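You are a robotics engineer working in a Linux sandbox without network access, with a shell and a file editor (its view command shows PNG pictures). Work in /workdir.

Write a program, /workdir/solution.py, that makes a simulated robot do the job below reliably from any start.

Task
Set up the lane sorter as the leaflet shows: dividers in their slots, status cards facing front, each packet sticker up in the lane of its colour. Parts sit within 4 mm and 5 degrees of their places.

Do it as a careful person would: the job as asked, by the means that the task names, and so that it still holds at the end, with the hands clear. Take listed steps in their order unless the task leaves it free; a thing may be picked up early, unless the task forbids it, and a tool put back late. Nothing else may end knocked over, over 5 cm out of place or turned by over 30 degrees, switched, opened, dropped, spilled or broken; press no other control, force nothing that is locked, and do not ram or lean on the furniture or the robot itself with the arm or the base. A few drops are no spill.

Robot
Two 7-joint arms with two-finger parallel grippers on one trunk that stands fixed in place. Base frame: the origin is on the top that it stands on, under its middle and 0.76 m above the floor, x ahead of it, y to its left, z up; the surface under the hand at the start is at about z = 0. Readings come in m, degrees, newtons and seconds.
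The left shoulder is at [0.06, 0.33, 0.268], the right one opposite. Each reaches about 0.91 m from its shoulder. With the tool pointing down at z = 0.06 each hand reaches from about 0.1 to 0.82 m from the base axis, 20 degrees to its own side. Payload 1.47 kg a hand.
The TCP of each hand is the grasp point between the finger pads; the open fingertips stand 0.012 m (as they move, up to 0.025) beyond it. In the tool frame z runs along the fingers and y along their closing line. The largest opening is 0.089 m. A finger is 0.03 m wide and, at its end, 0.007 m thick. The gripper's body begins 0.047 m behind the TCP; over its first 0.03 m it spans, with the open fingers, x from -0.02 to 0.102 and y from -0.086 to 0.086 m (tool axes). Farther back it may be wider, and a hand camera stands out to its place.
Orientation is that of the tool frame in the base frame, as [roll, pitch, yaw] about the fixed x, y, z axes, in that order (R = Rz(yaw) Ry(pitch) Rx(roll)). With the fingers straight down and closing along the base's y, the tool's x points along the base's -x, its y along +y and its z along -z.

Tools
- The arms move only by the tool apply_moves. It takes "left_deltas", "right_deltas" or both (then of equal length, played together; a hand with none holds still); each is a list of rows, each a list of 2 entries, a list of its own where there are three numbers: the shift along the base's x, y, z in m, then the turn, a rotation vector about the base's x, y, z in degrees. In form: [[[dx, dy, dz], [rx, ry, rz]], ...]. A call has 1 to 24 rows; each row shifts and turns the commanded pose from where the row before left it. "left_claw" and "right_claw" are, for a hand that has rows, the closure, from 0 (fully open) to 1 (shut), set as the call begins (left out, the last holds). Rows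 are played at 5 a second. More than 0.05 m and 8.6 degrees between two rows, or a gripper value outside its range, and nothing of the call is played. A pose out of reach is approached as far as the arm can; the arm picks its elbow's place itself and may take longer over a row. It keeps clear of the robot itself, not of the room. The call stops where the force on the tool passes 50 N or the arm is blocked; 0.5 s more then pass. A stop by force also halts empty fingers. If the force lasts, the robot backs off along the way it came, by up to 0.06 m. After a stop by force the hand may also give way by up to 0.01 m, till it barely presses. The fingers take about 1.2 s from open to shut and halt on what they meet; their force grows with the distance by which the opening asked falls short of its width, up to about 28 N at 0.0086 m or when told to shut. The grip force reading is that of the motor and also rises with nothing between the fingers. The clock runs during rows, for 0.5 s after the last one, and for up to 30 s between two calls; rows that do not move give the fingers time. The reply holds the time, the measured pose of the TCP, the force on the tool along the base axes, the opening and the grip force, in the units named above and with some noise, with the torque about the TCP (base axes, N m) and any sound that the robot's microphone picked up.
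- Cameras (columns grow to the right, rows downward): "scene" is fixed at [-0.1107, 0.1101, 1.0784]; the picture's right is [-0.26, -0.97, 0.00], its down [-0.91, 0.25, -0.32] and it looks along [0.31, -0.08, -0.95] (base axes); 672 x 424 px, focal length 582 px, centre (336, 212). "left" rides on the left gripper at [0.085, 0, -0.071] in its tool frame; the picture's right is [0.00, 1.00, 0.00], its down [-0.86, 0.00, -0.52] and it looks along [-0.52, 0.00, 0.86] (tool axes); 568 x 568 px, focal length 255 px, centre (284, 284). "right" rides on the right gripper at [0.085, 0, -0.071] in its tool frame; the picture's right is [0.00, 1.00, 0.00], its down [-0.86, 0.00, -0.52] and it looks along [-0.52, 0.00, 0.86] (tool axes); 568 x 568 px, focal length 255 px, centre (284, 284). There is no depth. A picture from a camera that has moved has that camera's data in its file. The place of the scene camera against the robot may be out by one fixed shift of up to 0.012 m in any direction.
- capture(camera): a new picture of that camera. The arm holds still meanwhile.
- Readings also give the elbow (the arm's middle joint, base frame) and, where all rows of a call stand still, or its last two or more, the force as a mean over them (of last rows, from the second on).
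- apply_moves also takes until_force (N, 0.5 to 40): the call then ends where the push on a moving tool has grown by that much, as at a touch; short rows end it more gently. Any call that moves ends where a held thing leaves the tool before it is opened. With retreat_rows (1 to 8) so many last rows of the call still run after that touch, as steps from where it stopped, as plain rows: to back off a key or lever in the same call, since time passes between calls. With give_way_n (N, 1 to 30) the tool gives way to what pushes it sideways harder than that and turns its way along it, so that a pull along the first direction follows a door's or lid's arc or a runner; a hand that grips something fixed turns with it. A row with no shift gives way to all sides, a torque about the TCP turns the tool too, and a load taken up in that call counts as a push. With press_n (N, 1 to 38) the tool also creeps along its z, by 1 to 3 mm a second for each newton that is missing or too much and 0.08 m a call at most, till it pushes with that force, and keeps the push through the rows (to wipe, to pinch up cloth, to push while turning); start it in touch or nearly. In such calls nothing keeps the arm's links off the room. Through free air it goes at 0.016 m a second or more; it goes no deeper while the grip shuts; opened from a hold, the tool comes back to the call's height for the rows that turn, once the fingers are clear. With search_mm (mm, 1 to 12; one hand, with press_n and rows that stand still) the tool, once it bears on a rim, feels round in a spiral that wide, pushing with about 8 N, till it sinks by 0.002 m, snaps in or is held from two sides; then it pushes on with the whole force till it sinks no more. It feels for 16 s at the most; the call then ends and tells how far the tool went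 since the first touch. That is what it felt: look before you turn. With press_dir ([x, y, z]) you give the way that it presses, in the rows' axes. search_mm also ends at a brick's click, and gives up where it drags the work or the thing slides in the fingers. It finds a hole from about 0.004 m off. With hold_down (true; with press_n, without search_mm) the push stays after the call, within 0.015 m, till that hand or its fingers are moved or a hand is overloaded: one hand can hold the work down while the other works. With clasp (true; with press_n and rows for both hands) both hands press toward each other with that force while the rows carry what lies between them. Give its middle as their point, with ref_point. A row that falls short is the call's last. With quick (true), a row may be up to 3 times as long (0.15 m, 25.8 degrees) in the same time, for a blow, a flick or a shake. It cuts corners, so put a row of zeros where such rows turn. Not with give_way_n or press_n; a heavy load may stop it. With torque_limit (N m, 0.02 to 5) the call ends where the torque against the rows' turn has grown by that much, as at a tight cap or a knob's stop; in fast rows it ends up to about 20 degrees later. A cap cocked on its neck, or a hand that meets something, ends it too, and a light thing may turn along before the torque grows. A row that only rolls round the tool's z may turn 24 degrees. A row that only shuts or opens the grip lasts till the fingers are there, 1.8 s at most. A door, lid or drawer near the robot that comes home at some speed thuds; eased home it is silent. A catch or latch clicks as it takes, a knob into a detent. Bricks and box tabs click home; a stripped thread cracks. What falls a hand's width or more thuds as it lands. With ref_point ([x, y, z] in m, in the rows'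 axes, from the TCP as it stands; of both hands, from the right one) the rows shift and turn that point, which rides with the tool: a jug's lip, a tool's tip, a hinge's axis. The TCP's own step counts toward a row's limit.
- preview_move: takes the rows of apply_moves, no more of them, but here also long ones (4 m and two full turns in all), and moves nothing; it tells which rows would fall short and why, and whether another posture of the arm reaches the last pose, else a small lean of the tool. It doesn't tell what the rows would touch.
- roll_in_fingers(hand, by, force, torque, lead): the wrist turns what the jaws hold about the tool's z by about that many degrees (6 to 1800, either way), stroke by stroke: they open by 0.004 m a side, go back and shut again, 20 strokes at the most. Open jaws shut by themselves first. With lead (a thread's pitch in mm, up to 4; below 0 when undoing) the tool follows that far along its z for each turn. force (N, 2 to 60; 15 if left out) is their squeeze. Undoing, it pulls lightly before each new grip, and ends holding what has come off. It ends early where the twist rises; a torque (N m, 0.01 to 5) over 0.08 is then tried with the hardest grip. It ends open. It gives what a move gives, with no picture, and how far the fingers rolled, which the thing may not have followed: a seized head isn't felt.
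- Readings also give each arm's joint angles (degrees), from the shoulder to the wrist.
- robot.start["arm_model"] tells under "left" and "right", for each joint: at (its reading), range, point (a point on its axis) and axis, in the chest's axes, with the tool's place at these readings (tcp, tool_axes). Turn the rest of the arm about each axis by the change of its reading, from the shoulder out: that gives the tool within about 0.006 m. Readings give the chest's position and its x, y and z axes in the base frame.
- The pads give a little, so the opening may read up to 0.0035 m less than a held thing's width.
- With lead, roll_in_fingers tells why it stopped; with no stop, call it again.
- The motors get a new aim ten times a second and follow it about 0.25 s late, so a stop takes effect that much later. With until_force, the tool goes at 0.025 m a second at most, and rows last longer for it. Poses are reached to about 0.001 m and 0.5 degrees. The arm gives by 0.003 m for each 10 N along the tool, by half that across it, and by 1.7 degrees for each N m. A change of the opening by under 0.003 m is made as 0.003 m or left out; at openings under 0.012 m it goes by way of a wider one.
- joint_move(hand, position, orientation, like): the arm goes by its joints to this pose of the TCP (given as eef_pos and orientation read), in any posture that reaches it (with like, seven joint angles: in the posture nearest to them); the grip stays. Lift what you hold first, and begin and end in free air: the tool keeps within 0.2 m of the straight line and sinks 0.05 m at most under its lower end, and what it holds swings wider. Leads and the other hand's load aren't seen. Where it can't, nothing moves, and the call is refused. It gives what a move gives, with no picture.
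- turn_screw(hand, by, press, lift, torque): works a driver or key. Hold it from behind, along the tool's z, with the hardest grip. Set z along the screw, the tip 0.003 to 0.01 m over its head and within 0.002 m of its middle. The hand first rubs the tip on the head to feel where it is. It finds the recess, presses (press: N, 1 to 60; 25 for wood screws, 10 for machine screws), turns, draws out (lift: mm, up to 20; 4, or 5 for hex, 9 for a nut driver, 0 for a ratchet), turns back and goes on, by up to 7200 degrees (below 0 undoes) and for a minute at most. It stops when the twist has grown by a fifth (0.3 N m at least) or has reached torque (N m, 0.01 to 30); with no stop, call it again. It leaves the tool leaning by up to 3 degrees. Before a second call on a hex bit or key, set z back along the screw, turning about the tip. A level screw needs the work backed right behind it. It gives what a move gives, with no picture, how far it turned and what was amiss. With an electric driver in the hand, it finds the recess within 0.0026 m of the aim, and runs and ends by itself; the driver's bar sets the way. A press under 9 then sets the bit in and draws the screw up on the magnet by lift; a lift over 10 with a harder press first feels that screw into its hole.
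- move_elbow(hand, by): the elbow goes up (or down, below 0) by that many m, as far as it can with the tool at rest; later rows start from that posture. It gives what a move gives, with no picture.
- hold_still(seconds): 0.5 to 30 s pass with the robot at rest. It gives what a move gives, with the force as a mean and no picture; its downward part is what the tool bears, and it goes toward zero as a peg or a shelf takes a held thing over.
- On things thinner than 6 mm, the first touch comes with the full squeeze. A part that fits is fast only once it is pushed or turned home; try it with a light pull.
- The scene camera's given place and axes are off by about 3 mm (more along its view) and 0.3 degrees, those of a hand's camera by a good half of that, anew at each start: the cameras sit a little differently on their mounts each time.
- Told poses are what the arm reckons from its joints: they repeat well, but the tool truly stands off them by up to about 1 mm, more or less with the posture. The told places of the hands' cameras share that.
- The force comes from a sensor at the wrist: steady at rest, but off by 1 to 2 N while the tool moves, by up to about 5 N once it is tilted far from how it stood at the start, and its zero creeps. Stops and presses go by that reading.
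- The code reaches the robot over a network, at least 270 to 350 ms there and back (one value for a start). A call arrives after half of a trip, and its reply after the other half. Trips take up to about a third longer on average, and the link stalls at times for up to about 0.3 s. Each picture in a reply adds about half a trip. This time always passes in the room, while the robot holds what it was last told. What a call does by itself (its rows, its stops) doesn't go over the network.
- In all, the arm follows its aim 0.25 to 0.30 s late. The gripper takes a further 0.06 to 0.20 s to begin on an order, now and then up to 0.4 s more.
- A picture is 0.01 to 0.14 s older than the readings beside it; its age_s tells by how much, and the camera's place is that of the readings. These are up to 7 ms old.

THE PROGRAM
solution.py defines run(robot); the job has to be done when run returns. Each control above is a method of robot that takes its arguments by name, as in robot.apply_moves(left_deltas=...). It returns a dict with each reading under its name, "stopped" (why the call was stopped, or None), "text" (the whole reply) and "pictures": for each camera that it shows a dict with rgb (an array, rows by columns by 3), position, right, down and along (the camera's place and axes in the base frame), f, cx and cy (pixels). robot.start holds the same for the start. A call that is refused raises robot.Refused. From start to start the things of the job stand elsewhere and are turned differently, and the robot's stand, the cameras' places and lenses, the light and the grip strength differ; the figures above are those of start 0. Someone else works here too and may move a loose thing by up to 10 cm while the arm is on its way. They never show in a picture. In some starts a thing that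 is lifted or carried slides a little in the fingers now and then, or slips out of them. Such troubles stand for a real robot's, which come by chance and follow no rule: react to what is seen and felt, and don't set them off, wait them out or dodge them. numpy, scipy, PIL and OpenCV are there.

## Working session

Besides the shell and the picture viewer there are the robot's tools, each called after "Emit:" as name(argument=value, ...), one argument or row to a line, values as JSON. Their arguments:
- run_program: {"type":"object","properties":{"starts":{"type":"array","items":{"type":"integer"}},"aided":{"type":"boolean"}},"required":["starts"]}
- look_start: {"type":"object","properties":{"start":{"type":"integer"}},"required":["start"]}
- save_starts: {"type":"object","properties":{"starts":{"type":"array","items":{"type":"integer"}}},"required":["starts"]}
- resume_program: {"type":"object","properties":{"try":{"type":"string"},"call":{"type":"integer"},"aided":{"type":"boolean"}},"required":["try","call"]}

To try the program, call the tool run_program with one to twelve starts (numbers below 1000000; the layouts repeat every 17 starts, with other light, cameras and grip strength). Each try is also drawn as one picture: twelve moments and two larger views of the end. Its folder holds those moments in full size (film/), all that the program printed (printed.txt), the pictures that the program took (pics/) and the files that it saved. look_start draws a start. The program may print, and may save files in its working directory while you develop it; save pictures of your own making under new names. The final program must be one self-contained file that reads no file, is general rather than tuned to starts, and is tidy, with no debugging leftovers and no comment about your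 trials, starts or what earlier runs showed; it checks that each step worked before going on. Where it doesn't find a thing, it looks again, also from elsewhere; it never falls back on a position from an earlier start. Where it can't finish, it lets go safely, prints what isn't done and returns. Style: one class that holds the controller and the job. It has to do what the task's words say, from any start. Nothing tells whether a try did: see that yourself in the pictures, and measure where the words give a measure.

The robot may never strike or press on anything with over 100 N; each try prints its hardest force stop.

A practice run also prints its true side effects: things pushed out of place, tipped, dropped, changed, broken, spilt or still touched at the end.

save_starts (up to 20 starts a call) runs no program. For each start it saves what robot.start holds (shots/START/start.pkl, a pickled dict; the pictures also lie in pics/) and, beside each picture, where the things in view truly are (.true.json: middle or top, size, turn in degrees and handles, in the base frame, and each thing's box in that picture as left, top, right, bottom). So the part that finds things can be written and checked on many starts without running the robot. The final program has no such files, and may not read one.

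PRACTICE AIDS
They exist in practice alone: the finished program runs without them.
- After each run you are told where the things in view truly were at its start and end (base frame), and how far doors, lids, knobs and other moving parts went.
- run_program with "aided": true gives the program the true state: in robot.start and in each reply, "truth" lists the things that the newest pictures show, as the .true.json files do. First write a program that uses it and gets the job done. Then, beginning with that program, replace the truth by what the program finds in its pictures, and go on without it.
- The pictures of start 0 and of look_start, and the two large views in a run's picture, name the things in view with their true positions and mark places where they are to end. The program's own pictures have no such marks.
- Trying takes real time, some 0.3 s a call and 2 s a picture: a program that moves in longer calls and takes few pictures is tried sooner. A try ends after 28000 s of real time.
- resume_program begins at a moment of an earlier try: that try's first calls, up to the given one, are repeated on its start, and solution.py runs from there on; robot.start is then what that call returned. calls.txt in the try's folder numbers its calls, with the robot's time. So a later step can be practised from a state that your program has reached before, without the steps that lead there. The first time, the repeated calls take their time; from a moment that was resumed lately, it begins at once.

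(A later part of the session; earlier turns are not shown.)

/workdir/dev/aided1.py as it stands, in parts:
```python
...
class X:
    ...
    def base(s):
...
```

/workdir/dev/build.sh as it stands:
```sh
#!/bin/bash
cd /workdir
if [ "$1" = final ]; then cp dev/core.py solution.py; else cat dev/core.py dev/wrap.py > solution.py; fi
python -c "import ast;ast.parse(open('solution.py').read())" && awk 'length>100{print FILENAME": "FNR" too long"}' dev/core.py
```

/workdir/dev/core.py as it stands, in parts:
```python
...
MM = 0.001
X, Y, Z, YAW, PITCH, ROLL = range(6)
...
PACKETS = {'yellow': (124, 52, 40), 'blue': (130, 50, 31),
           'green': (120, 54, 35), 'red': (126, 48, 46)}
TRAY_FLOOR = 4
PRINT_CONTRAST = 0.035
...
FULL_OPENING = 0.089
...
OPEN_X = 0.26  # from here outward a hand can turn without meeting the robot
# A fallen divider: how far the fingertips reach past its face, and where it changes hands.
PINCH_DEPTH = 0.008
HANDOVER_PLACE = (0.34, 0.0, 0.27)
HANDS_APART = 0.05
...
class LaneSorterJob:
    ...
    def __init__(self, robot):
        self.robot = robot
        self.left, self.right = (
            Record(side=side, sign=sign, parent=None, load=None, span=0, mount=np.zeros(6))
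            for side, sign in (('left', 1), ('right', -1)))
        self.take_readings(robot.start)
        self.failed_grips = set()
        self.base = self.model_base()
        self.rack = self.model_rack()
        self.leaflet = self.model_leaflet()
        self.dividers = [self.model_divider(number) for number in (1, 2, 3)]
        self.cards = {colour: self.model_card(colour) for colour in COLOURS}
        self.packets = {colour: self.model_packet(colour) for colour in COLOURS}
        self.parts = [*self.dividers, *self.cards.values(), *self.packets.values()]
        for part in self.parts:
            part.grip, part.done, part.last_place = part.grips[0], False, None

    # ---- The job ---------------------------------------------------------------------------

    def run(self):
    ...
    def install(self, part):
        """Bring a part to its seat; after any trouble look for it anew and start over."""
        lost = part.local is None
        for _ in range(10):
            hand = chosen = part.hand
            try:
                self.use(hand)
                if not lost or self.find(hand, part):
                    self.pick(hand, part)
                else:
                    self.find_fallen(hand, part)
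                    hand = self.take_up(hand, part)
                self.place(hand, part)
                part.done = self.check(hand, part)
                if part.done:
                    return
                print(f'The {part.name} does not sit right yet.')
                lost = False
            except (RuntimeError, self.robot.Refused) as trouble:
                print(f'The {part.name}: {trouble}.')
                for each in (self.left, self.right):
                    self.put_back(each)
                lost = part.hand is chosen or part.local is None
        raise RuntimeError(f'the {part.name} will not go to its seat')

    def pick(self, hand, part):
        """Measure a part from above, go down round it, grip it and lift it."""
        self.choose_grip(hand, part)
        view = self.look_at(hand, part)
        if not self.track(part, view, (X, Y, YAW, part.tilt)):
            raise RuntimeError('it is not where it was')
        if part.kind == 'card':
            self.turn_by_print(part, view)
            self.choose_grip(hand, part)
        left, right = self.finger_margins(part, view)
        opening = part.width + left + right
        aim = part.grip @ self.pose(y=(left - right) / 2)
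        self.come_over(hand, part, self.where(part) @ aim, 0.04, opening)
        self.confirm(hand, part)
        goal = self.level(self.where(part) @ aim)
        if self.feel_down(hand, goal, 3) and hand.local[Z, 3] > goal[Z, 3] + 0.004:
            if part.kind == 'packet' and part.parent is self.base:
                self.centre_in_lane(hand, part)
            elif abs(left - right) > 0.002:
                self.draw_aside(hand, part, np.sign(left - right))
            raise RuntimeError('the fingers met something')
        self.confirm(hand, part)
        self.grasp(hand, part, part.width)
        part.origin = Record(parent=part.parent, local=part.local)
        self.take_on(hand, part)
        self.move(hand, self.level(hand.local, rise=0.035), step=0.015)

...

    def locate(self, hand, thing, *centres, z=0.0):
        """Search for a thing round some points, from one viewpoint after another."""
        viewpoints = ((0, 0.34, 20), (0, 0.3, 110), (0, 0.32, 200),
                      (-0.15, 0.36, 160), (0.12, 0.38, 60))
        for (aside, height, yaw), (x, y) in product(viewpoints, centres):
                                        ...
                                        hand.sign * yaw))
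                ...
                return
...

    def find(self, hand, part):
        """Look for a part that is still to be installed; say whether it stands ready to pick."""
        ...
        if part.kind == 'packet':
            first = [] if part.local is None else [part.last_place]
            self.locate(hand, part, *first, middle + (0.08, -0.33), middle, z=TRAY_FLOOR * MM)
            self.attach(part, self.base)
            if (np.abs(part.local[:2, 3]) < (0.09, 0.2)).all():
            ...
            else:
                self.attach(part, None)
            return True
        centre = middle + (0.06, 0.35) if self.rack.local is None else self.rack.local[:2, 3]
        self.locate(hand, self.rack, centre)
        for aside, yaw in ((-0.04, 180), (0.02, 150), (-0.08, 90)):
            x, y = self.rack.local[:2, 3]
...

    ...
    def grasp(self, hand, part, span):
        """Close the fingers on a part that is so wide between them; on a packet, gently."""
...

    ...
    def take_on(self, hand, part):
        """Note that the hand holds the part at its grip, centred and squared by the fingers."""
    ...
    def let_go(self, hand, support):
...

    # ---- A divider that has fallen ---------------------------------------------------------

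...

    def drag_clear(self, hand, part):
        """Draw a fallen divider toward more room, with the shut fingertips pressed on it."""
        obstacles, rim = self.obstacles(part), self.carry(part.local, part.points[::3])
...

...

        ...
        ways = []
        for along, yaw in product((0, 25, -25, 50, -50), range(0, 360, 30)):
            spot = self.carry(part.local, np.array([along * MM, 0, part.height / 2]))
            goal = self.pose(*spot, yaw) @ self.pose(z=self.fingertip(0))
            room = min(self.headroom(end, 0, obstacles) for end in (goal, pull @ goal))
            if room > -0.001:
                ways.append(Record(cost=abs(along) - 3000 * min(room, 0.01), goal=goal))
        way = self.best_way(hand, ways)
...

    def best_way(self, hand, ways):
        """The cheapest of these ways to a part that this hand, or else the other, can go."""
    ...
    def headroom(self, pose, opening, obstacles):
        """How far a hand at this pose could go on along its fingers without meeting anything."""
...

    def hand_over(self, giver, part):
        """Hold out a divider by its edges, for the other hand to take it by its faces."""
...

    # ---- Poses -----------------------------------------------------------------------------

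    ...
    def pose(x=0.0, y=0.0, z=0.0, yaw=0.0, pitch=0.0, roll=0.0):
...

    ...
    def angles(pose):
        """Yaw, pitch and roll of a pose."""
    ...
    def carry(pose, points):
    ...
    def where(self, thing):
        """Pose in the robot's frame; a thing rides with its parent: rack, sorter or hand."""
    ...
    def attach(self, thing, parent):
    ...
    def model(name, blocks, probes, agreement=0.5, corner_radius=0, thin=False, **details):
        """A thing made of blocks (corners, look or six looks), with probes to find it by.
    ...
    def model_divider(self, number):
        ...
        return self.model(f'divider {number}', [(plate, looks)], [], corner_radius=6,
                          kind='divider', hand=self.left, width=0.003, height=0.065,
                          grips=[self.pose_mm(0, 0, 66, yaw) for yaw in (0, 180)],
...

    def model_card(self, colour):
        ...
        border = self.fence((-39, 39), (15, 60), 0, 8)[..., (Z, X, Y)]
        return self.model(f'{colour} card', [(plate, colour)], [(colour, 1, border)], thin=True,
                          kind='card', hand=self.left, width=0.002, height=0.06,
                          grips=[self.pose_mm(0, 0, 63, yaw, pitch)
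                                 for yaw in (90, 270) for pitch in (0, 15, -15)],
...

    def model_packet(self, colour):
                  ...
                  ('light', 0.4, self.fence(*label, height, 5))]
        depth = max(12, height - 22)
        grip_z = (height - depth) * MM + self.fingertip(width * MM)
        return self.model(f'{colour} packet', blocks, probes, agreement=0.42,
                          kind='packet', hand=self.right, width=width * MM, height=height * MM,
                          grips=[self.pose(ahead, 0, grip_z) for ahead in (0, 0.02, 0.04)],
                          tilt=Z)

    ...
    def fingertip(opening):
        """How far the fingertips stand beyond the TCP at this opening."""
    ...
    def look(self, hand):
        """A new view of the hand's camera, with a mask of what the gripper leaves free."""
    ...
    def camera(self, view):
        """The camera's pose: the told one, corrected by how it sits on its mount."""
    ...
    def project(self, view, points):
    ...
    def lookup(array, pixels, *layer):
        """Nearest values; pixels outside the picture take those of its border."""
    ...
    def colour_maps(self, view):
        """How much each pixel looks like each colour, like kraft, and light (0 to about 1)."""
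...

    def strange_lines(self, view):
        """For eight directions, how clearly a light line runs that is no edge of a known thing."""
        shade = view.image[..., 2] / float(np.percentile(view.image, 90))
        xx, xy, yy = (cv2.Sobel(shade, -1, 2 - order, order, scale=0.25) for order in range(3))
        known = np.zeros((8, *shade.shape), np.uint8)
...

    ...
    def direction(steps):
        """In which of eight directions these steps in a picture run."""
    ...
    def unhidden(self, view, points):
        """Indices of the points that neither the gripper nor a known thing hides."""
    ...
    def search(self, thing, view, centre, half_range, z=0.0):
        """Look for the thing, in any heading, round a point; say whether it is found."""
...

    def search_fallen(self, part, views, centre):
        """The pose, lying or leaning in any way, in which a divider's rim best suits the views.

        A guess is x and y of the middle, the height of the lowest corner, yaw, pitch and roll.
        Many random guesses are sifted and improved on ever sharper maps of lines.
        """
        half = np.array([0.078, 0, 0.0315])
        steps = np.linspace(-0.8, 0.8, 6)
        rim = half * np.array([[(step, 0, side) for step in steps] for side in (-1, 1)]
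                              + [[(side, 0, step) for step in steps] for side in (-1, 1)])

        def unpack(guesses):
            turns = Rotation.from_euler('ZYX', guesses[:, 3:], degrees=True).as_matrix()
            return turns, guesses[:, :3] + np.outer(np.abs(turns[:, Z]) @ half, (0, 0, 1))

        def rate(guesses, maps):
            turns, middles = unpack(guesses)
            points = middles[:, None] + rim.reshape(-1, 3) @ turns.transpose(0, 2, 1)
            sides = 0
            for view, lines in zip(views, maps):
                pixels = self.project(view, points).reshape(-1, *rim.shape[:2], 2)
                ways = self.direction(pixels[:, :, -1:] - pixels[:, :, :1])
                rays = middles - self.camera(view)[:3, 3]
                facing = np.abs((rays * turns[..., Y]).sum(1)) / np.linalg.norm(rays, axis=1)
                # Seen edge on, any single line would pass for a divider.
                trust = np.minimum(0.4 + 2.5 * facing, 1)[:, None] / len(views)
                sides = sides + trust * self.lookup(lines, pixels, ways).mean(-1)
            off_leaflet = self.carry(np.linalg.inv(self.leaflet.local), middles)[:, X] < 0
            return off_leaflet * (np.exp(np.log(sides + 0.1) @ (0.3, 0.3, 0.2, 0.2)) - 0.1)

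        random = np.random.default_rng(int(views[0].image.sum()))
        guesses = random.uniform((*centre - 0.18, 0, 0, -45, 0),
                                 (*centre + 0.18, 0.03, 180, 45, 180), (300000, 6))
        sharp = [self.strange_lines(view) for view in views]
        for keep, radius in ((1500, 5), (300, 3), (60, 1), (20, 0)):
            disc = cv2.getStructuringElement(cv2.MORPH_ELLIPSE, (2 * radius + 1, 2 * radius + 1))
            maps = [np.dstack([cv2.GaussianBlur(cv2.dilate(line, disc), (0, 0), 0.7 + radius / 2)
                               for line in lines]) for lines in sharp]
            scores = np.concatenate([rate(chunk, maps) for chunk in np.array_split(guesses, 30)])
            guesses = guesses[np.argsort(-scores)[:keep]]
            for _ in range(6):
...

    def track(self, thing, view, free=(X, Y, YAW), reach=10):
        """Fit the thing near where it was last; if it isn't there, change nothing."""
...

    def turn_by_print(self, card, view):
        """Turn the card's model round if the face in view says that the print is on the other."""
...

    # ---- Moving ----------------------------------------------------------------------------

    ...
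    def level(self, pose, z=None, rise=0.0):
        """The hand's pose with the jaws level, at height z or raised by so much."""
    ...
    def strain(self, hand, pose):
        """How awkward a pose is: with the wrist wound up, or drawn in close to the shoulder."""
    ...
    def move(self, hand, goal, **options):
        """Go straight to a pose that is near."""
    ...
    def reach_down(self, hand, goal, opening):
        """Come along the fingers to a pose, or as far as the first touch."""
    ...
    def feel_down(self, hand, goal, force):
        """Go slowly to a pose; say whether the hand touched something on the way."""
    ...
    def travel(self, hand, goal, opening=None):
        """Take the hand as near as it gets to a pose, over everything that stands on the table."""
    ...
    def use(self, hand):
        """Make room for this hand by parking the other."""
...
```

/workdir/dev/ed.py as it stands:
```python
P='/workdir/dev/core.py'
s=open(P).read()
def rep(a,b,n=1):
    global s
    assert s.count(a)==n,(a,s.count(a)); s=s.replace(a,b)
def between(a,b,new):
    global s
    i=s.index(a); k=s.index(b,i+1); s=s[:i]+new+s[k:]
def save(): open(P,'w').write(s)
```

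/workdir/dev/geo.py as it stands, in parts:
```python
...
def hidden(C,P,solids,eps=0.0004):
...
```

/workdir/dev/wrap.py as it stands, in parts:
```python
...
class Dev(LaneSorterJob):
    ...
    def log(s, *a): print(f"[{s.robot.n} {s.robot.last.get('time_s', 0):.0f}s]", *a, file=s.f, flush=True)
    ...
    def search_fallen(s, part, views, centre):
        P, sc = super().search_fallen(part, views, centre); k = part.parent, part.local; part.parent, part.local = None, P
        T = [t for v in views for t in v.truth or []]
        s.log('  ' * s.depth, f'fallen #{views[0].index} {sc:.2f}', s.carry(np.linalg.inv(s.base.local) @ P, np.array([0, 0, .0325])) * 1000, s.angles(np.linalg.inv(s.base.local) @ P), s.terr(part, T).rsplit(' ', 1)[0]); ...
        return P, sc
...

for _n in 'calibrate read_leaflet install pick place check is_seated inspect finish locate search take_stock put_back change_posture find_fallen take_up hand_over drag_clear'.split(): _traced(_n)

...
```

```bash
cd /workdir/dev; cp core.py core_v5.py; python - <<'EOF'
import ed; from ed import *
# ---- job
rep("""        for _ in range(10):
            hand = chosen = part.hand
            try:
                self.use(hand)
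                if not lost or self.find(hand, part):
                    self.pick(hand, part)
""","""        for attempt in range(10):
            hand = chosen = part.hand
            try:
                self.use(hand)
                ready = not lost or self.find(hand, part)
                # A packet that keeps giving trouble may not lie as level as it seems.
                if ready and (part.kind != 'packet' or attempt % 3 < 2):
                    self.pick(hand, part)
""")
rep("""        if part.kind == 'card':
            self.turn_by_print(part, view)
            self.choose_grip""","""        if part.kind == 'card':
            self.orient(part, [view])
            self.choose_grip""")
rep("""                self.turn_by_print(part, view)
        if not seen:""","""                self.orient(part, [view])
        if not seen:""")
between("    def locate(self, hand, thing, *centres, z=0.0):","    def find(self, hand, part):",'''    def locate(self, hand, thing, centre):
        if not self.seek(hand, thing, [centre]):
            raise RuntimeError(f'the {thing.name} is not to be seen')

    def seek(self, hand, thing, centres, z=0.0):
        """Search for an upright thing round some points, from one viewpoint after another."""
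        viewpoints = ((0, 0.34, 20), (0, 0.3, 110), (0, 0.32, 200),
                      (-0.15, 0.36, 160), (0.12, 0.38, 60))
        for (aside, height, yaw), (x, y) in list(product(viewpoints, centres))[:6]:
            self.travel(hand, self.pose(np.clip(x, OPEN_X, 0.42), y + hand.sign * aside, height,
                                        hand.sign * yaw))
            if self.search(thing, self.look(hand), (x, y), 0.24, z):
                return True
        return False

''')
rep("""            first = [] if part.local is None else [part.last_place]
            self.locate(hand, part, *first, middle + (0.08, -0.33), middle, z=TRAY_FLOOR * MM)
""","""            centres = [centre for centre in (part.last_place, middle + (0.08, -0.33), middle)
                       if centre is not None]
            if not self.seek(hand, part, centres, TRAY_FLOOR * MM):
                return False
""")
rep("""                self.attach(part, None)
            return True
""","""                self.attach(part, None)
            part.last_place = self.where(part)[:2, 3]
            part.origin = Record(parent=part.parent, local=part.local)
            return True
""")
between("    # ---- A divider that has fallen","    def drag_clear(",'''    # ---- A part that has fallen ------------------------------------------------------------

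    def find_fallen(self, hand, part):
        """Look from three sides round where a part was lost, then round what was found."""
        centre, part.local = part.last_place, None
        for attempt in range(0 if centre is None else 4):
            views = []
            for yaw in (210, 120, 30):
                self.travel(hand, self.pose(np.clip(centre[X], OPEN_X, 0.42), centre[Y], 0.25,
                                            hand.sign * (yaw - 20 * attempt)), FULL_OPENING)
                views.append(self.look(hand))
                self.track(self.base, views[-1], reach=5)
            middle, score = self.search_fallen(part, views, centre)
            # A faint match counts only when it shows in the same place twice.
            if np.linalg.norm(middle[:2, 3] - centre) < (0.06 if score > 0.42 else 0.008):
                part.parent, part.local = None, middle @ np.linalg.inv(part.middle)
                self.orient(part, views, turn_over=True)
                return
            centre = middle[:2, 3] if score > 0.33 else centre + (0, 0.15 * hand.sign)
        raise RuntimeError('it is not to be found')

    def take_up(self, hand, part):
        """Lift a fallen part; return the hand that in the end holds it from its top."""
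        way = self.best_way(hand, self.ways_up(part))
        if way is None:
            self.drag_clear(hand, part)
            raise RuntimeError('it needed more room')
        hand = way.hand
        self.reach_down(hand, way.goal, way.opening)
        self.move(hand, hand.local @ self.pose(z=way.advance))
        self.grasp(hand, part, way.span)
        part.grip = way.grip
        self.take_on(hand, part)
        self.move(hand, self.pose(z=0.03) @ hand.local @ self.pose(z=0.03), step=0.01)
        if part.kind != 'divider' and (part.kind == 'card' or part.local[Z, Z] < 0.5):
            self.show(hand, part)
        while part.local[Z, Z] < 0.5:
            hand = self.hand_over(hand, part)
        if part.kind == 'divider':
            # Either end may go to the front.
            turns = [part.local, part.local @ self.pose(yaw=180)]
            part.local = min(turns, key=lambda local: self.strain(
                hand, self.base.local @ part.seat @ np.linalg.inv(local)))
        part.grip = np.linalg.inv(part.local)
        if part.kind == 'packet' and part.grip[X, X] < 0:
            raise RuntimeError('it is held the wrong way round')
        return hand

    def side_grip(self, part, turn, along):
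        """A grip over any long side of a part: its pose, its span, and the depth it can spare."""
        _, span, depth = part.size @ np.abs(turn[:3, :3])
        bite = np.clip(depth - 0.02, 0.008, 0.022)
        grip = part.middle @ turn @ self.pose(along, 0, depth / 2 - bite + self.fingertip(span))
        return grip, span, bite - min(depth, 0.01)

    def ways_up(self, part):
        """Grips on a fallen part that have room round them, each with a cost."""
        obstacles = self.obstacles(part)
        ways = []
        for share, yaw, roll in product(np.linspace(-0.32, 0.32, 7), (0, 180), (0, 90, 180, 270)):
            along = share * part.size[X]
            grip, span, spare = self.side_grip(part, self.pose(yaw=yaw, roll=roll), along)
            lean = np.degrees(np.arccos(np.clip((part.local @ grip)[Z, Z], -1, 1)))
            # A grip that is not from the top must leave an end free for the other hand.
            if lean > 55 or (roll and along + HANDS_APART > part.size[X] / 2 - 0.012):
                continue
            cost = 2 * lean + (100 + along / MM if roll else abs(along) / MM)
            if part.kind == 'packet' and (yaw == 0) != (roll % 180 == 0):
                cost += 300
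            for margin in (0.007, 0.005, 0.003):
                opening = span + 2 * margin
                # The fingertips come forward as they close.
                advance = self.fingertip(span) - self.fingertip(opening)
                goal = part.local @ grip @ self.pose(z=-advance)
                room = min(self.headroom(goal, opening, obstacles), 0.003)
                if room > -spare - 0.003:
                    ways.append(Record(cost=cost - 8000 * room - 10000 * margin, goal=goal,
                                       opening=opening, advance=advance, grip=grip, span=span))
        return ways

''')
rep('''"""Draw a fallen divider toward more room, with the shut fingertips pressed on it."""''','''"""Drag a fallen part toward more room."""''')
rep("""        for along, yaw in product((0, 25, -25, 50, -50), range(0, 360, 30)):
            spot = self.carry(part.local, np.array([along * MM, 0, part.height / 2]))
            goal = self.pose(*spot, yaw) @ self.pose(z=self.fingertip(0))
""","""        middle = part.local @ part.middle
        rise = 1 / np.abs(2 * middle[Z, :3] / part.size).max()
        for share, yaw in product(np.linspace(-0.32, 0.32, 5), range(0, 360, 30)):
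            spot = self.carry(middle, part.size * (share, 0, 0))
            goal = self.pose(*spot, yaw) @ self.pose(z=rise + self.fingertip(0))
""")
rep("cost=abs(along) - 3000 * min(room, 0.01)","cost=150 * abs(share) - 3000 * min(room, 0.01)")
between("    def hand_over(self, giver, part):","    # ---- Poses",'''    def hold_out(self, hand, direction):
        """Hold out a part at a slant, with a direction in the hand's frame toward the other."""
        self.use(hand)
        slant = self.pose(*HANDOVER_PLACE, roll=-45 * hand.sign)
        self.travel(hand, slant @ self.pose(yaw=0 if hand.sign * direction[Y] < -0.5 else 180))

    def show(self, hand, part):
        """Let the other hand's camera see the sticker or print, in case it lay hidden."""
        self.hold_out(hand, part.local[:3, :3] @ part.face)
        other = self.other(hand)
        slant = self.pose(*HANDOVER_PLACE, roll=45 * hand.sign)
        self.travel(other, slant @ self.pose(0, 0.11 * other.sign, 0.11))
        view = self.look(other)
        held = part.local
        self.track(part, view, (X, Y, Z), reach=5)
        seen = part.local
        self.orient(part, [view], turn_over=True)
        part.local = held @ np.linalg.inv(seen) @ part.local

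    def hand_over(self, giver, part):
        """Pass a part to the other hand, which takes it a quarter turn nearer to its top."""
        taker = self.other(giver)
        self.hold_out(giver, part.local[:3, Z])
        # The hands meet back to back and at a right angle.
        middle = part.local @ part.middle
        turn = self.pose(yaw=180, roll=90 * np.sign(giver.local[Z, Y]))
        turn[:3, :3] = middle[:3, :3].T @ turn[:3, :3]
        part.grip, span, _ = self.side_grip(part, turn, min(middle[X, 3] - HANDS_APART, 0))
        goal = self.where(part) @ part.grip
        self.travel(taker, goal @ self.pose(z=0.12), span + 0.025)
        if self.feel_down(taker, goal, 3):
            self.move(taker, goal @ self.pose(z=0.12))
            raise RuntimeError('the other hand met something')
        self.grasp(taker, part, span)
        self.let_go(giver, None)
        self.take_on(taker, part)
        self.move(giver, giver.local @ self.pose(z=0.1))
        self.use(taker)
        return taker

''')
rep("""# A fallen divider: how far the fingertips reach past its face, and where it changes hands.
PINCH_DEPTH = 0.008
""","""# Where a fallen part changes hands, and how far apart along it the two grips lie.
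""")
# ---- models
rep("""            part.grip, part.done, part.last_place = part.grips[0], False, None
""","""            part.grip, part.done, part.last_place = part.grips[0], False, None
            _, part.width, part.height = part.size
            part.middle = self.pose(z=part.height / 2, yaw=self.angles(part.grip)[0])
""")
rep("kind='divider', hand=self.left, width=0.003, height=0.065,","kind='divider', hand=self.left, size=np.array([158, 3, 65]) * MM,")
rep("""                          kind='card', hand=self.left, width=0.002, height=0.06,
""","""                          kind='card', hand=self.left, size=np.array([78, 2, 60]) * MM,
                          colour=colour, face=(-1, 0, 0), mark=np.array(lettering) * MM,
""")
rep("""        return self.model(f'{colour} card',""","""        lettering = [[(-1, y, z) for y in range(-30, 31)] for z in range(31, 47, 2)]
        return self.model(f'{colour} card',""")
rep("""                          kind='packet', hand=self.right, width=width * MM, height=height * MM,
""","""                          kind='packet', hand=self.right, size=np.array(PACKETS[colour]) * MM,
                          colour=colour, face=(0, 0, 1), mark=np.array(patch) * MM,
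""")
rep("""        depth = max(12, height - 22)
""","""        patch = [[(-0.243 * length + x, y, height + 0.1) for x in np.linspace(-18, 18, 61)]
                 for y in range(-14, 15, 4)]
        depth = max(12, height - 22)
""")
# ---- pictures
rep('''    def strange_lines(self, view):
        """For eight directions, how clearly a light line runs that is no edge of a known thing."""
        shade = view.image[..., 2] / float(np.percentile(view.image, 90))
''','''    def strange_lines(self, view, part):
        """For eight directions, how clearly a rim like the part's shows that no known thing has."""
        if part.kind == 'divider':
            shade = view.image[..., 2] / float(np.percentile(view.image, 90))
        else:
            looks = [part.colour] + ['kraft'] * (part.kind == 'packet')
            patches = np.nan_to_num(np.max([self.colour_maps(view)[look] for look in looks], 0))
            shade = 2 * np.hypot(*np.gradient(np.minimum(patches, 0.6)))
''')
between("    def search_fallen(self, part, views, centre):","    def track(",'''    def search_fallen(self, part, views, centre):
        """Pose of the middle, lying or leaning in any way, at which a part's outline suits best.

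        A guess is x and y of the middle, the height of the lowest corner, yaw, pitch and roll.
        Many random guesses are sifted and improved on ever sharper maps of lines.
        """
        half = part.size / 2 - MM
        # The six edges that make the outline as seen from the corner (1, 1, 1).
        rim = half * np.array([[np.insert((side, -side), axis, step)
                                for step in np.linspace(-0.8, 0.8, 6)]
                               for axis, side in product((X, Y, Z), (-1.0, 1.0))])
        weights = np.repeat(np.sqrt(np.maximum(half - MM, 0)), 2)

        def unpack(guesses):
            turns = Rotation.from_euler('ZYX', guesses[:, 3:], degrees=True).as_matrix()
            return turns, guesses[:, :3] + np.outer(np.abs(turns[:, Z]) @ half, (0, 0, 1))

        def rate(guesses, maps):
            turns, middles = unpack(guesses)
            sides = 0
            for view, lines in zip(views, maps):
                rays = ((self.camera(view)[:3, 3] - middles)[:, None] @ turns)[:, 0]
                mirror = np.sign(rays[:, None] * rays[:, (Z, Z, X, X, X, X), None])
                points = (rim * mirror[:, :, None]).reshape(len(turns), -1, 3)
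                points = middles[:, None] + points @ turns.transpose(0, 2, 1)
                pixels = self.project(view, points).reshape(-1, *rim.shape[:2], 2)
                ways = self.direction(pixels[:, :, -1:] - pixels[:, :, :1])
                # Seen edge on, any single line would pass for a plate.
                facing = np.abs(rays) @ (part.width / part.size) / np.linalg.norm(rays, axis=1)
                trust = np.minimum(0.35 + 2.5 * facing, 1)[:, None] / len(views)
                sides = sides + trust * self.lookup(lines, pixels, ways).mean(-1)
            off_leaflet = self.carry(np.linalg.inv(self.leaflet.local), middles)[:, X] < 0
            return off_leaflet * (np.exp(np.average(np.log(sides + 0.1), 1, weights)) - 0.1)

        random = np.random.default_rng(int(views[0].image.sum()))
        highest = 0.085 if part.kind == 'packet' else 0.035
        guesses = random.uniform((*centre - 0.18, 0, 0, -45, 0),
                                 (*centre + 0.18, highest, 180, 45, 180), (300000, 6))
        sharp = [self.strange_lines(view, part) for view in views]
        for keep, radius in ((1500, 5), (300, 3), (60, 1), (20, 0)):
            disc = cv2.getStructuringElement(cv2.MORPH_ELLIPSE, (2 * radius + 1, 2 * radius + 1))
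            maps = [np.dstack([cv2.GaussianBlur(cv2.dilate(line, disc), (0, 0), 0.7 + radius / 2)
                               for line in lines]) for lines in sharp]
            scores = np.concatenate([rate(chunk, maps) for chunk in np.array_split(guesses, 30)])
            guesses = guesses[np.argsort(-scores)[:keep]]
            for _ in range(6):
                spread = (0.5 + radius) * np.linspace(0, 1.5, 9000 // keep)[:, None, None]
                trials = random.normal(guesses, spread * (MM, MM, MM, 0.7, 1, 2))
                trials[..., Z] = np.clip(trials[..., Z], 0, highest)
                scores = rate(trials.reshape(-1, 6), maps).reshape(-1, keep)
                guesses = trials[scores.argmax(0), np.arange(keep)]
        best = guesses[scores.max(0).argmax()]
        yaw, pitch, roll = best[YAW], best[PITCH], (best[ROLL] + 90) % 180 - 90
        # An edge that is all but level lies on something level.
        pitch, roll = (90 * round(angle / 90) if (angle + 3.5) % 90 < 7 else angle
                       for angle in (pitch, roll))
        return self.pose(*unpack(best[None])[1][0], yaw, pitch, roll), scores.max()

''')
between("    def turn_by_print(self, card, view):","    # ---- Moving",'''    def orient(self, part, views, turn_over=False):
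        """Turn a part's model round, or over too, so that its sticker or print suits the views."""
        if part.kind == 'divider':
            return
        square = abs(part.width - part.height) < 0.005
        rolls = range(0, 360, 90 if square else 180) if turn_over else [0]
        middle, results = part.local @ part.middle, []
        for roll, yaw in product(rolls, (0, 180)):
            part.local = middle @ self.pose(yaw=yaw, roll=roll) @ np.linalg.inv(part.middle)
            rows = [row for view in views for row in self.mark_rows(part, view)]
            results.append((np.mean(rows) if len(rows) >= 3 else 1, part.local))
        part.local = max(results, key=lambda result: result[0])[1]

    def mark_rows(self, part, view):
        """How clearly each visible row of the sticker or print shows; over 1, it is there."""
        for row in self.carry(self.where(part), part.mark):
            pixels = self.project(view, row[self.unhidden(view, row)])
            if len(pixels) > 30 and part.kind == 'packet':
                yield self.lookup(self.colour_maps(view)[part.colour], pixels).mean() / 0.5
            elif len(pixels) > 30:
                brightness = self.lookup(view.image, pixels).max(1)
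                # Strokes are narrow and get filled in; broad shadows are left as they are.
                filled = grey_closing(brightness, 15) + 1e-3
                yield np.mean(1 - brightness / filled) / PRINT_CONTRAST

''')
save()
s=open('wrap.py').read()
s=s.replace("k = part.parent, part.local; part.parent, part.local = None, P\n","k = part.parent, part.local; part.parent, part.local = None, P @ np.linalg.inv(part.middle)\n").replace("np.array([0, 0, .0325])) * 1000","np.zeros(3)) * 1000").replace("finish locate search","finish seek search show")
open('wrap.py','w').write(s)
EOF
./build.sh; ls -la ../runs/030_start62/; grep -n -E "DROP [a-z]* packet|fit #.* packet" ../runs/030_start62/log.txt | sed -E 's/.*(DROP.*|fit #[0-9]+).*/\1/' | uniq | tr '\n' ' ' | sed 's/fit //g'; cat fal4.py
```

```text
total 130936
drwxr-xr-x  4 agent agent      4096 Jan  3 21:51 .
drwxr-xr-x 89 agent agent      4096 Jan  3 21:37 ..
-rw-r--r--  1 agent agent     22067 Jan  1  1970 calls.txt
drwxr-xr-x  2 agent agent      4096 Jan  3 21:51 film
-rw-r--r--  1 agent agent   1602722 Jan  1  1970 film.png
-rw-r--r--  1 agent agent    114039 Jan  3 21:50 log.txt
drwxr-xr-x  2 agent agent     12288 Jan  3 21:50 pics
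-rw-r--r--  1 agent agent      1001 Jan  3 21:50 printed.txt
-rw-r--r--  1 agent agent 132216902 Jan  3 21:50 shots.pkl
-rw-r--r--  1 agent agent     79861 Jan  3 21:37 solution.py
#9 #10 #11 #12 DROP red packet 0.51 #13 #14 #15 #16 #17 #18 #19 #20 #21 #22 #23 #24 #25 #26 #27 DROP yellow packet 0.95 #28 #29 #30 #31 #32 #33 #34 #35 #36 #37 #38 #39 #40 #41 #42 #43 #44 #45 #46 #47 #48 #49 #50 #51 #52 #53 #54 #55 #56 #57 #58 #59 #60 #61 #62 #63 #64 #65 #66 #67 #68 #69 #70 #71 #72 #73 #74 #75 #76 #77 #78 #79 #80 #81 #82 #83 #84 #85 #86 #87 #88 #89 #90 #91 #92 #93 #94 #95 #96 DROP green packet 0.83 #97 #98 #99 #100 #101 #102 #103 #104 #105 #106 #107 #108 #109 #110 #111 #112 #113 #114 #115 #116 #117 #118 #119 #120 #121 #122 #123 #124 #125 #126 #127 #128 #129 DROP blue packet 0.03 #130 #131 #132 #133 #135 from fall import *
def setup(S,ids):
    j=job(S); vs=[restore(j,S,i)[0] for i in ids]
    for d in j.dividers:
        if d.local is not None and d.parent is not j.rack: d.local=None
    return j,vs
if __name__=='__main__':
  for r,S,ids,t,T in cases():
    j,vs=setup(S,ids); t0=time.time(); d=j.dividers[0]
    P,sc=j.search_fallen(d,vs,np.array(S[ids[0]][3]['left_eef_pos'][:2])); c=j.carry(P,np.array([0,0,.0325]))
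    n=min(T,key=lambda t:np.linalg.norm(c-t['centre']))
    d.parent,d.local=None,P; j.plan=lambda h,g:(None,True)
    try:
        j.use=lambda h:None; h,g,span,op=j.choose_way_up(j.left,d); w=f'span {span*1000:.0f} open {op*1000:.0f} x {g[0,3]*1000:.0f} room {1000*j.headroom(P@g@j.pose(z=-j.fingertip(span)+j.fingertip(op)),op,j.obstacles(d)):.1f} {j.angles(P@g).round()}'
    except RuntimeError as e: w='NO ROOM'
    print(r,ids[0],f'{sc:.2f}',((c-n['centre'])*1000).round(1),'new' if n is t else 'old',f"tilt {abs(j.angles(P)[2]):.0f}/{min(n['tilt'],180-n['tilt'])}",w,f'{time.time()-t0:.1f}s',flush=True)
```

```bash
cd /workdir; ls; ls dev; wc -l dev/core.py dev/core_v5.py; cat dev/build.sh; sed -n 1,330p dev/core.py
```

```text
dev
pics
runs
shots
solution.py
start0
view
aided1.py
ba.pkl
ba_base.py
ba_views.pkl
build.sh
chk.py
core.py
core_v1.py
core_v2.py
core_v3.py
core_v4.py
core_v5.py
dl.sh
drop1.py
drop2.py
drop3.py
ed.py
explib.py
fal2.py
fal3.py
fal4.py
fal5.py
fall.py
geo.py
hold.py
l2.sh
leaf.py
lg.sh
lk.py
mk.sh
mk3.sh
mont.py
moves.py
mt.py
off.py
prn.py
rel.py
res.py
rp.py
rs.sh
show.py
sum.py
t62.py
tri.py
virt.py
wrap.py
  1429 dev/core.py
  1360 dev/core_v5.py
  2789 total
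#!/bin/bash
cd /workdir
if [ "$1" = final ]; then cp dev/core.py solution.py; else cat dev/core.py dev/wrap.py > solution.py; fi
python -c "import ast;ast.parse(open('solution.py').read())" && awk 'length>100{print FILENAME": "FNR" too long"}' dev/core.py
"""Set up the lane sorter as its leaflet shows: dividers, then status cards, then packets.

Every thing is modelled as a few convex blocks. It is found in the hand cameras' pictures by
trying poses against colour maps, and measured by fitting its edges to those in the picture.
Poses are 4 x 4 matrices in m; the sizes of the things are listed in mm.
"""
from contextlib import suppress
from itertools import permutations, product
from types import SimpleNamespace as Record

import cv2
import numpy as np
from scipy.ndimage import grey_closing
from scipy.optimize import least_squares
from scipy.spatial.distance import cdist
from scipy.spatial.transform import Rotation

MM = 0.001
X, Y, Z, YAW, PITCH, ROLL = range(6)

# Rough colour of each kind of surface.
LOOKS = {
    'table': (55, 58, 66), 'grey': (180, 180, 180), 'black': (28, 28, 28),
    'paper': (220, 220, 220), 'rim': (195, 205, 220), 'clear': (80, 80, 80),
    'kraft': (175, 140, 85), 'yellow': (220, 190, 35), 'blue': (75, 135, 220),
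    'green': (65, 175, 85), 'red': (220, 70, 60),
}
LOOK_NAMES = list(LOOKS)
PALETTE = np.array(list(LOOKS.values()), float)
COLOURS = ('yellow', 'blue', 'green', 'red')

# The sorter: x runs from the low front wall to the card holders, y to the left.
FLOOR = 14.5
LANES = (142.5, 47.5, -47.5, -142.5)
DIVIDER_SEATS = (-95, 0, 95)
CARD_SEAT_X, CARD_SEAT_Z = 85, 75
CLEARANCES = {'divider': 0.095, 'card': 0.055, 'packet': 0.045}
# Shifts, along and across the fingers, with which a part is offered to its seat.
SEAT_TRIALS = ((0, 0), (1.5, 0), (-1.5, 0), (0, 1), (0, -1), (3, 0), (-3, 0))
# Seen from behind the fingers, a card seems to stand this much (m) farther along them.
CARD_BIAS = 0.001
# The rack's slots, the packets (length, width, height) and the leaflet's view from above.
DIVIDER_SLOTS = [(0, y, 9) for y in (5, 50, 95)]
CARD_SLOTS = [(x, -68.5, 9) for x in (-75, -25, 25, 75)]
PACKETS = {'yellow': (124, 52, 40), 'blue': (130, 50, 31),
           'green': (120, 54, 35), 'red': (126, 48, 46)}
TRAY_FLOOR = 4
PRINT_CONTRAST = 0.035
LEAFLET_LEAN = 60
LEAFLET_STICKERS = [(54.5, y) for y in (-89.4, -118.9, -148.5, -178.0)]

# A hand's frame is the tool's, flipped so that z points up and the camera sits at -x.
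TOOL_DOWN = np.diag([-1.0, 1.0, -1.0])
FULL_OPENING = 0.089
FINGER_THICKNESS = 0.0145
SHOULDER_X, SHOULDER_Y = 0.06, 0.33
WRIST_MIDDLE = -15
CARRY_Z = 0.22
OPEN_X = 0.26  # from here outward a hand can turn without meeting the robot
# Where a fallen part changes hands, and how far apart along it the two grips lie.
HANDOVER_PLACE = (0.34, 0.0, 0.27)
HANDS_APART = 0.05

BLOCK_FACES = ((0, 1, 3, 2), (4, 6, 7, 5), (0, 4, 5, 1), (2, 3, 7, 6), (0, 2, 6, 4), (1, 5, 7, 3))
BLOCK_EDGES = [(a, a + bit) for a in range(8) for bit in (1, 2, 4) if not a & bit]


class LaneSorterJob:
    """The controller and the job."""

    def __init__(self, robot):
        self.robot = robot
        self.left, self.right = (
            Record(side=side, sign=sign, parent=None, load=None, span=0, mount=np.zeros(6))
            for side, sign in (('left', 1), ('right', -1)))
        self.take_readings(robot.start)
        self.failed_grips = set()
        self.base = self.model_base()
        self.rack = self.model_rack()
        self.leaflet = self.model_leaflet()
        self.dividers = [self.model_divider(number) for number in (1, 2, 3)]
        self.cards = {colour: self.model_card(colour) for colour in COLOURS}
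        self.packets = {colour: self.model_packet(colour) for colour in COLOURS}
        self.parts = [*self.dividers, *self.cards.values(), *self.packets.values()]
        for part in self.parts:
            part.grip, part.done, part.last_place = part.grips[0], False, None
            _, part.width, part.height = part.size
            part.middle = self.pose(z=part.height / 2, yaw=self.angles(part.grip)[0])

    # ---- The job ---------------------------------------------------------------------------

    def run(self):
        try:
            self.prepare()
            for _ in range(3):
                for part in self.parts:
                    if not part.done:
                        self.install(part)
                if self.inspect():
                    break
        except (RuntimeError, self.robot.Refused) as trouble:
            print(f'Stopped: {trouble}.')
        self.finish()

    def prepare(self):
        """Find the sorter, read the leaflet and give each part its seat."""
        self.use(self.right)
        self.locate(self.right, self.base, (0.29, 0.0))
        self.calibrate(self.right)
        order = self.read_leaflet()
        print('Lanes from left to right:', ', '.join(order))
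        for divider, y in zip(self.dividers, DIVIDER_SEATS):
            divider.seat = self.pose_mm(0, y, FLOOR)
        for colour, y in zip(order, LANES):
            self.cards[colour].seat = self.pose_mm(CARD_SEAT_X, y, CARD_SEAT_Z)
            self.packets[colour].seat = self.pose_mm(0, y, FLOOR)
        # Tallest packet first: it can be gripped over the top of any that lies close by.
        self.parts = [*self.dividers, *(self.cards[colour] for colour in order),
                      *sorted(self.packets.values(), key=lambda packet: -packet.height)]
        self.use(self.left)
        self.calibrate(self.left)

    def calibrate(self, hand):
        """Learn how the hand's camera sits on its mount, from three views of the sorter."""
        for attempt in range(3):
            x, y = self.base.local[:2, 3]
            views = []
            for aside, z, yaw in ((0.06, 0.22, 30), (0, 0.28, 120), (-0.06, 0.22, 210)):
                self.travel(hand, self.pose(max(x, OPEN_X), y + hand.sign * aside, z,
                                            hand.sign * (yaw + 15 * attempt)))
                views.append(self.look(hand))
            if self.fit_mount(hand, views):
                return
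            self.locate(hand, self.base, (x, y))
        raise RuntimeError(f'the views of the {hand.side} camera do not agree')

    def read_leaflet(self):
        """The colours of the lanes from left to right, from the leaflet's view from above."""
        x, y = self.base.local[:2, 3]
        for ahead, aside in ((0.14, -0.05), (0.2, -0.1), (0.08, 0.05), (0.14, -0.2), (0.14, 0.2)):
            self.travel(self.right, self.pose(min(x + ahead, 0.48), y + aside, 0.32, 0, -20))
            view = self.look(self.right)
            if not self.search(self.leaflet, view, (x + 0.2, y), 0.22):
                continue
            maps = self.colour_maps(view)
            pixels = self.project(view, self.carry(self.leaflet.local, self.leaflet.stickers))
            for order in permutations(COLOURS):
                if all(self.lookup(maps[colour], pixel) > 0.3
                       for colour, pixel in zip(order, pixels)):
                    return order
        raise RuntimeError('the leaflet cannot be read')

    def install(self, part):
        """Bring a part to its seat; after any trouble look for it anew and start over."""
        lost = part.local is None
        for attempt in range(10):
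            hand = chosen = part.hand
            try:
                self.use(hand)
                ready = not lost or self.find(hand, part)
                # A packet that keeps giving trouble may not lie as level as it seems.
                if ready and (part.kind != 'packet' or attempt % 3 < 2):
                    self.pick(hand, part)
                else:
                    self.find_fallen(hand, part)
                    hand = self.take_up(hand, part)
                self.place(hand, part)
                part.done = self.check(hand, part)
                if part.done:
                    return
                print(f'The {part.name} does not sit right yet.')
                lost = False
            except (RuntimeError, self.robot.Refused) as trouble:
                print(f'The {part.name}: {trouble}.')
                for each in (self.left, self.right):
                    self.put_back(each)
                lost = part.hand is chosen or part.local is None
        raise RuntimeError(f'the {part.name} will not go to its seat')

    def pick(self, hand, part):
        """Measure a part from above, go down round it, grip it and lift it."""
        self.choose_grip(hand, part)
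        view = self.look_at(hand, part)
        if not self.track(part, view, (X, Y, YAW, part.tilt)):
            raise RuntimeError('it is not where it was')
        if part.kind == 'card':
            self.orient(part, [view])
            self.choose_grip(hand, part)
        left, right = self.finger_margins(part, view)
        opening = part.width + left + right
        aim = part.grip @ self.pose(y=(left - right) / 2)
        self.come_over(hand, part, self.where(part) @ aim, 0.04, opening)
        self.confirm(hand, part)
        goal = self.level(self.where(part) @ aim)
        if self.feel_down(hand, goal, 3) and hand.local[Z, 3] > goal[Z, 3] + 0.004:
            if part.kind == 'packet' and part.parent is self.base:
                self.centre_in_lane(hand, part)
            elif abs(left - right) > 0.002:
                self.draw_aside(hand, part, np.sign(left - right))
            raise RuntimeError('the fingers met something')
        self.confirm(hand, part)
        self.grasp(hand, part, part.width)
        part.origin = Record(parent=part.parent, local=part.local)
        self.take_on(hand, part)
        self.move(hand, self.level(hand.local, rise=0.035), step=0.015)

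    def confirm(self, hand, part):
        """Make sure from close by that the part stands in line between the fingers."""
        free = {'divider': (Y, YAW), 'card': (X, YAW), 'packet': (X, Y, YAW)}[part.kind]
        if not self.track(part, self.look(hand), (*free, part.tilt), reach=5):
            raise RuntimeError('it is not between the fingers')

    def place(self, hand, part):
        """Lower the held part into its seat, and let go once it bears there."""
        for attempt, (along, across) in enumerate(SEAT_TRIALS):
            goal = self.where(self.base) @ part.seat @ np.linalg.inv(part.local)
            viewpoint = self.level(goal, CARRY_Z)
            if part.kind == 'card':
                viewpoint[:2, 3] += 0.4 * (self.base.local[:2, 3] - viewpoint[:2, 3])
            self.travel(hand, viewpoint)
            if not self.track(self.base, self.look(hand)):
                self.locate(hand, self.base, self.base.local[:2, 3])
                continue
            goal = self.where(self.base) @ part.seat @ np.linalg.inv(part.local)
            goal = goal @ self.pose_mm(along, across)
            self.come_over(hand, part, goal, CLEARANCES[part.kind])
            touched = self.feel_down(hand, self.pose(z=-0.006) @ goal,
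                                     3 if part.kind == 'packet' else 5)
            # A part that has slid down in the fingers bears early; the check after it tells.
            allowance = 0.011 if part.kind == 'packet' or attempt == 0 else 0.022
            seated = touched and hand.local[Z, 3] < goal[Z, 3] + allowance
            if seated and (attempt > 0 or part.kind == 'packet' or self.base_stayed(hand)):
                self.let_go(hand, self.base)
                return
            print(f'The {part.name} did not come to rest in its seat; lifting it again.')
        raise RuntimeError('it does not go in')

    def base_stayed(self, hand):
        """Whether the sorter is still where it was measured; if not, a plate would fall over."""
        before = self.base.local
        seen = self.track(self.base, self.look(hand), reach=5)
        moved, self.base.local = self.difference(before, self.base.local)[0], before
        return seen and moved < 0.004

    def check(self, hand, part):
        """Look at a part that was just let go, and say whether it sits in its seat."""
        return self.is_seated(part, self.look_at(hand, part), 0.003)

    def is_seated(self, part, view, tolerance):
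        before = part.local
        if part.kind == 'packet':
            seen = self.track(part, view, (X, Y, YAW, Z))
        else:
            part.local = part.seat
            seen = self.track(part, view, (Z, PITCH) if part.kind == 'divider' else (Z, ROLL))
            if part.kind == 'card':
                self.orient(part, [view])
        if not seen:
            part.local = before
        *aside, up = part.local[:3, 3] - part.seat[:3, 3]
        turn = self.difference(part.local, part.seat)[1]
        down = up < (0.0035 if part.kind == 'card' else 0.006)
        return seen and down and np.hypot(*aside) < tolerance and turn < 3.5

    def inspect(self):
        """Look into each lane once more, and mark what has left its seat as not done."""
        hand = self.right
        self.use(hand)
        confirmed = set()
        for packet in self.packets.values():
            view = self.look_at(hand, packet)
            confirmed |= {part.name for part in self.parts
                          if abs(part.seat[Y, 3] - packet.seat[Y, 3]) < 0.05
                          and self.is_seated(part, view, 0.0035)}
        for part in self.parts:
            if part.name not in confirmed:
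                self.use(part.hand)
                part.done = self.is_seated(part, self.look_at(part.hand, part), 0.0035)
        return all(part.done for part in self.parts)

    def finish(self):
        for hand in (self.left, self.right):
            try:
                self.put_back(hand)
                self.park(hand)
            except (RuntimeError, self.robot.Refused) as trouble:
                print(f'The {hand.side} hand could not be cleared away: {trouble}.')
        undone = [part.name for part in self.parts if not part.done]
        print('Not done: ' + ', '.join(undone) if undone else 'The lane sorter is set up.')

    # ---- Looking for things ----------------------------------------------------------------

    def locate(self, hand, thing, centre):
        if not self.seek(hand, thing, [centre]):
            raise RuntimeError(f'the {thing.name} is not to be seen')

    def seek(self, hand, thing, centres, z=0.0):
        """Search for an upright thing round some points, from one viewpoint after another."""
        viewpoints = ((0, 0.34, 20), (0, 0.3, 110), (0, 0.32, 200),
                      (-0.15, 0.36, 160), (0.12, 0.38, 60))
        for (aside, height, yaw), (x, y) in list(product(viewpoints, centres))[:6]:
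            self.travel(hand, self.pose(np.clip(x, OPEN_X, 0.42), y + hand.sign * aside, height,
                                        hand.sign * yaw))
            if self.search(thing, self.look(hand), (x, y), 0.24, z):
                return True
        return False

    def find(self, hand, part):
        """Look for a part that is still to be installed; say whether it stands ready to pick."""
        middle = self.base.local[:2, 3]
        if part.local is not None:
            part.last_place = self.where(part)[:2, 3]
        if part.kind == 'packet':
            centres = [centre for centre in (part.last_place, middle + (0.08, -0.33), middle)
                       if centre is not None]
            if not self.seek(hand, part, centres, TRAY_FLOOR * MM):
                return False
            self.attach(part, self.base)
            if (np.abs(part.local[:2, 3]) < (0.09, 0.2)).all():
                part.local[Z, 3] = FLOOR * MM
            else:
                self.attach(part, None)
            part.last_place = self.where(part)[:2, 3]
            part.origin = Record(parent=part.parent, local=part.local)
            return True
        centre = middle + (0.06, 0.35) if self.rack.local is None else self.rack.local[:2, 3]
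        self.locate(hand, self.rack, centre)
        for aside, yaw in ((-0.04, 180), (0.02, 150), (-0.08, 90)):
            x, y = self.rack.local[:2, 3]
            self.travel(hand, self.pose(max(x, OPEN_X), y + aside, CARRY_Z, yaw))
```

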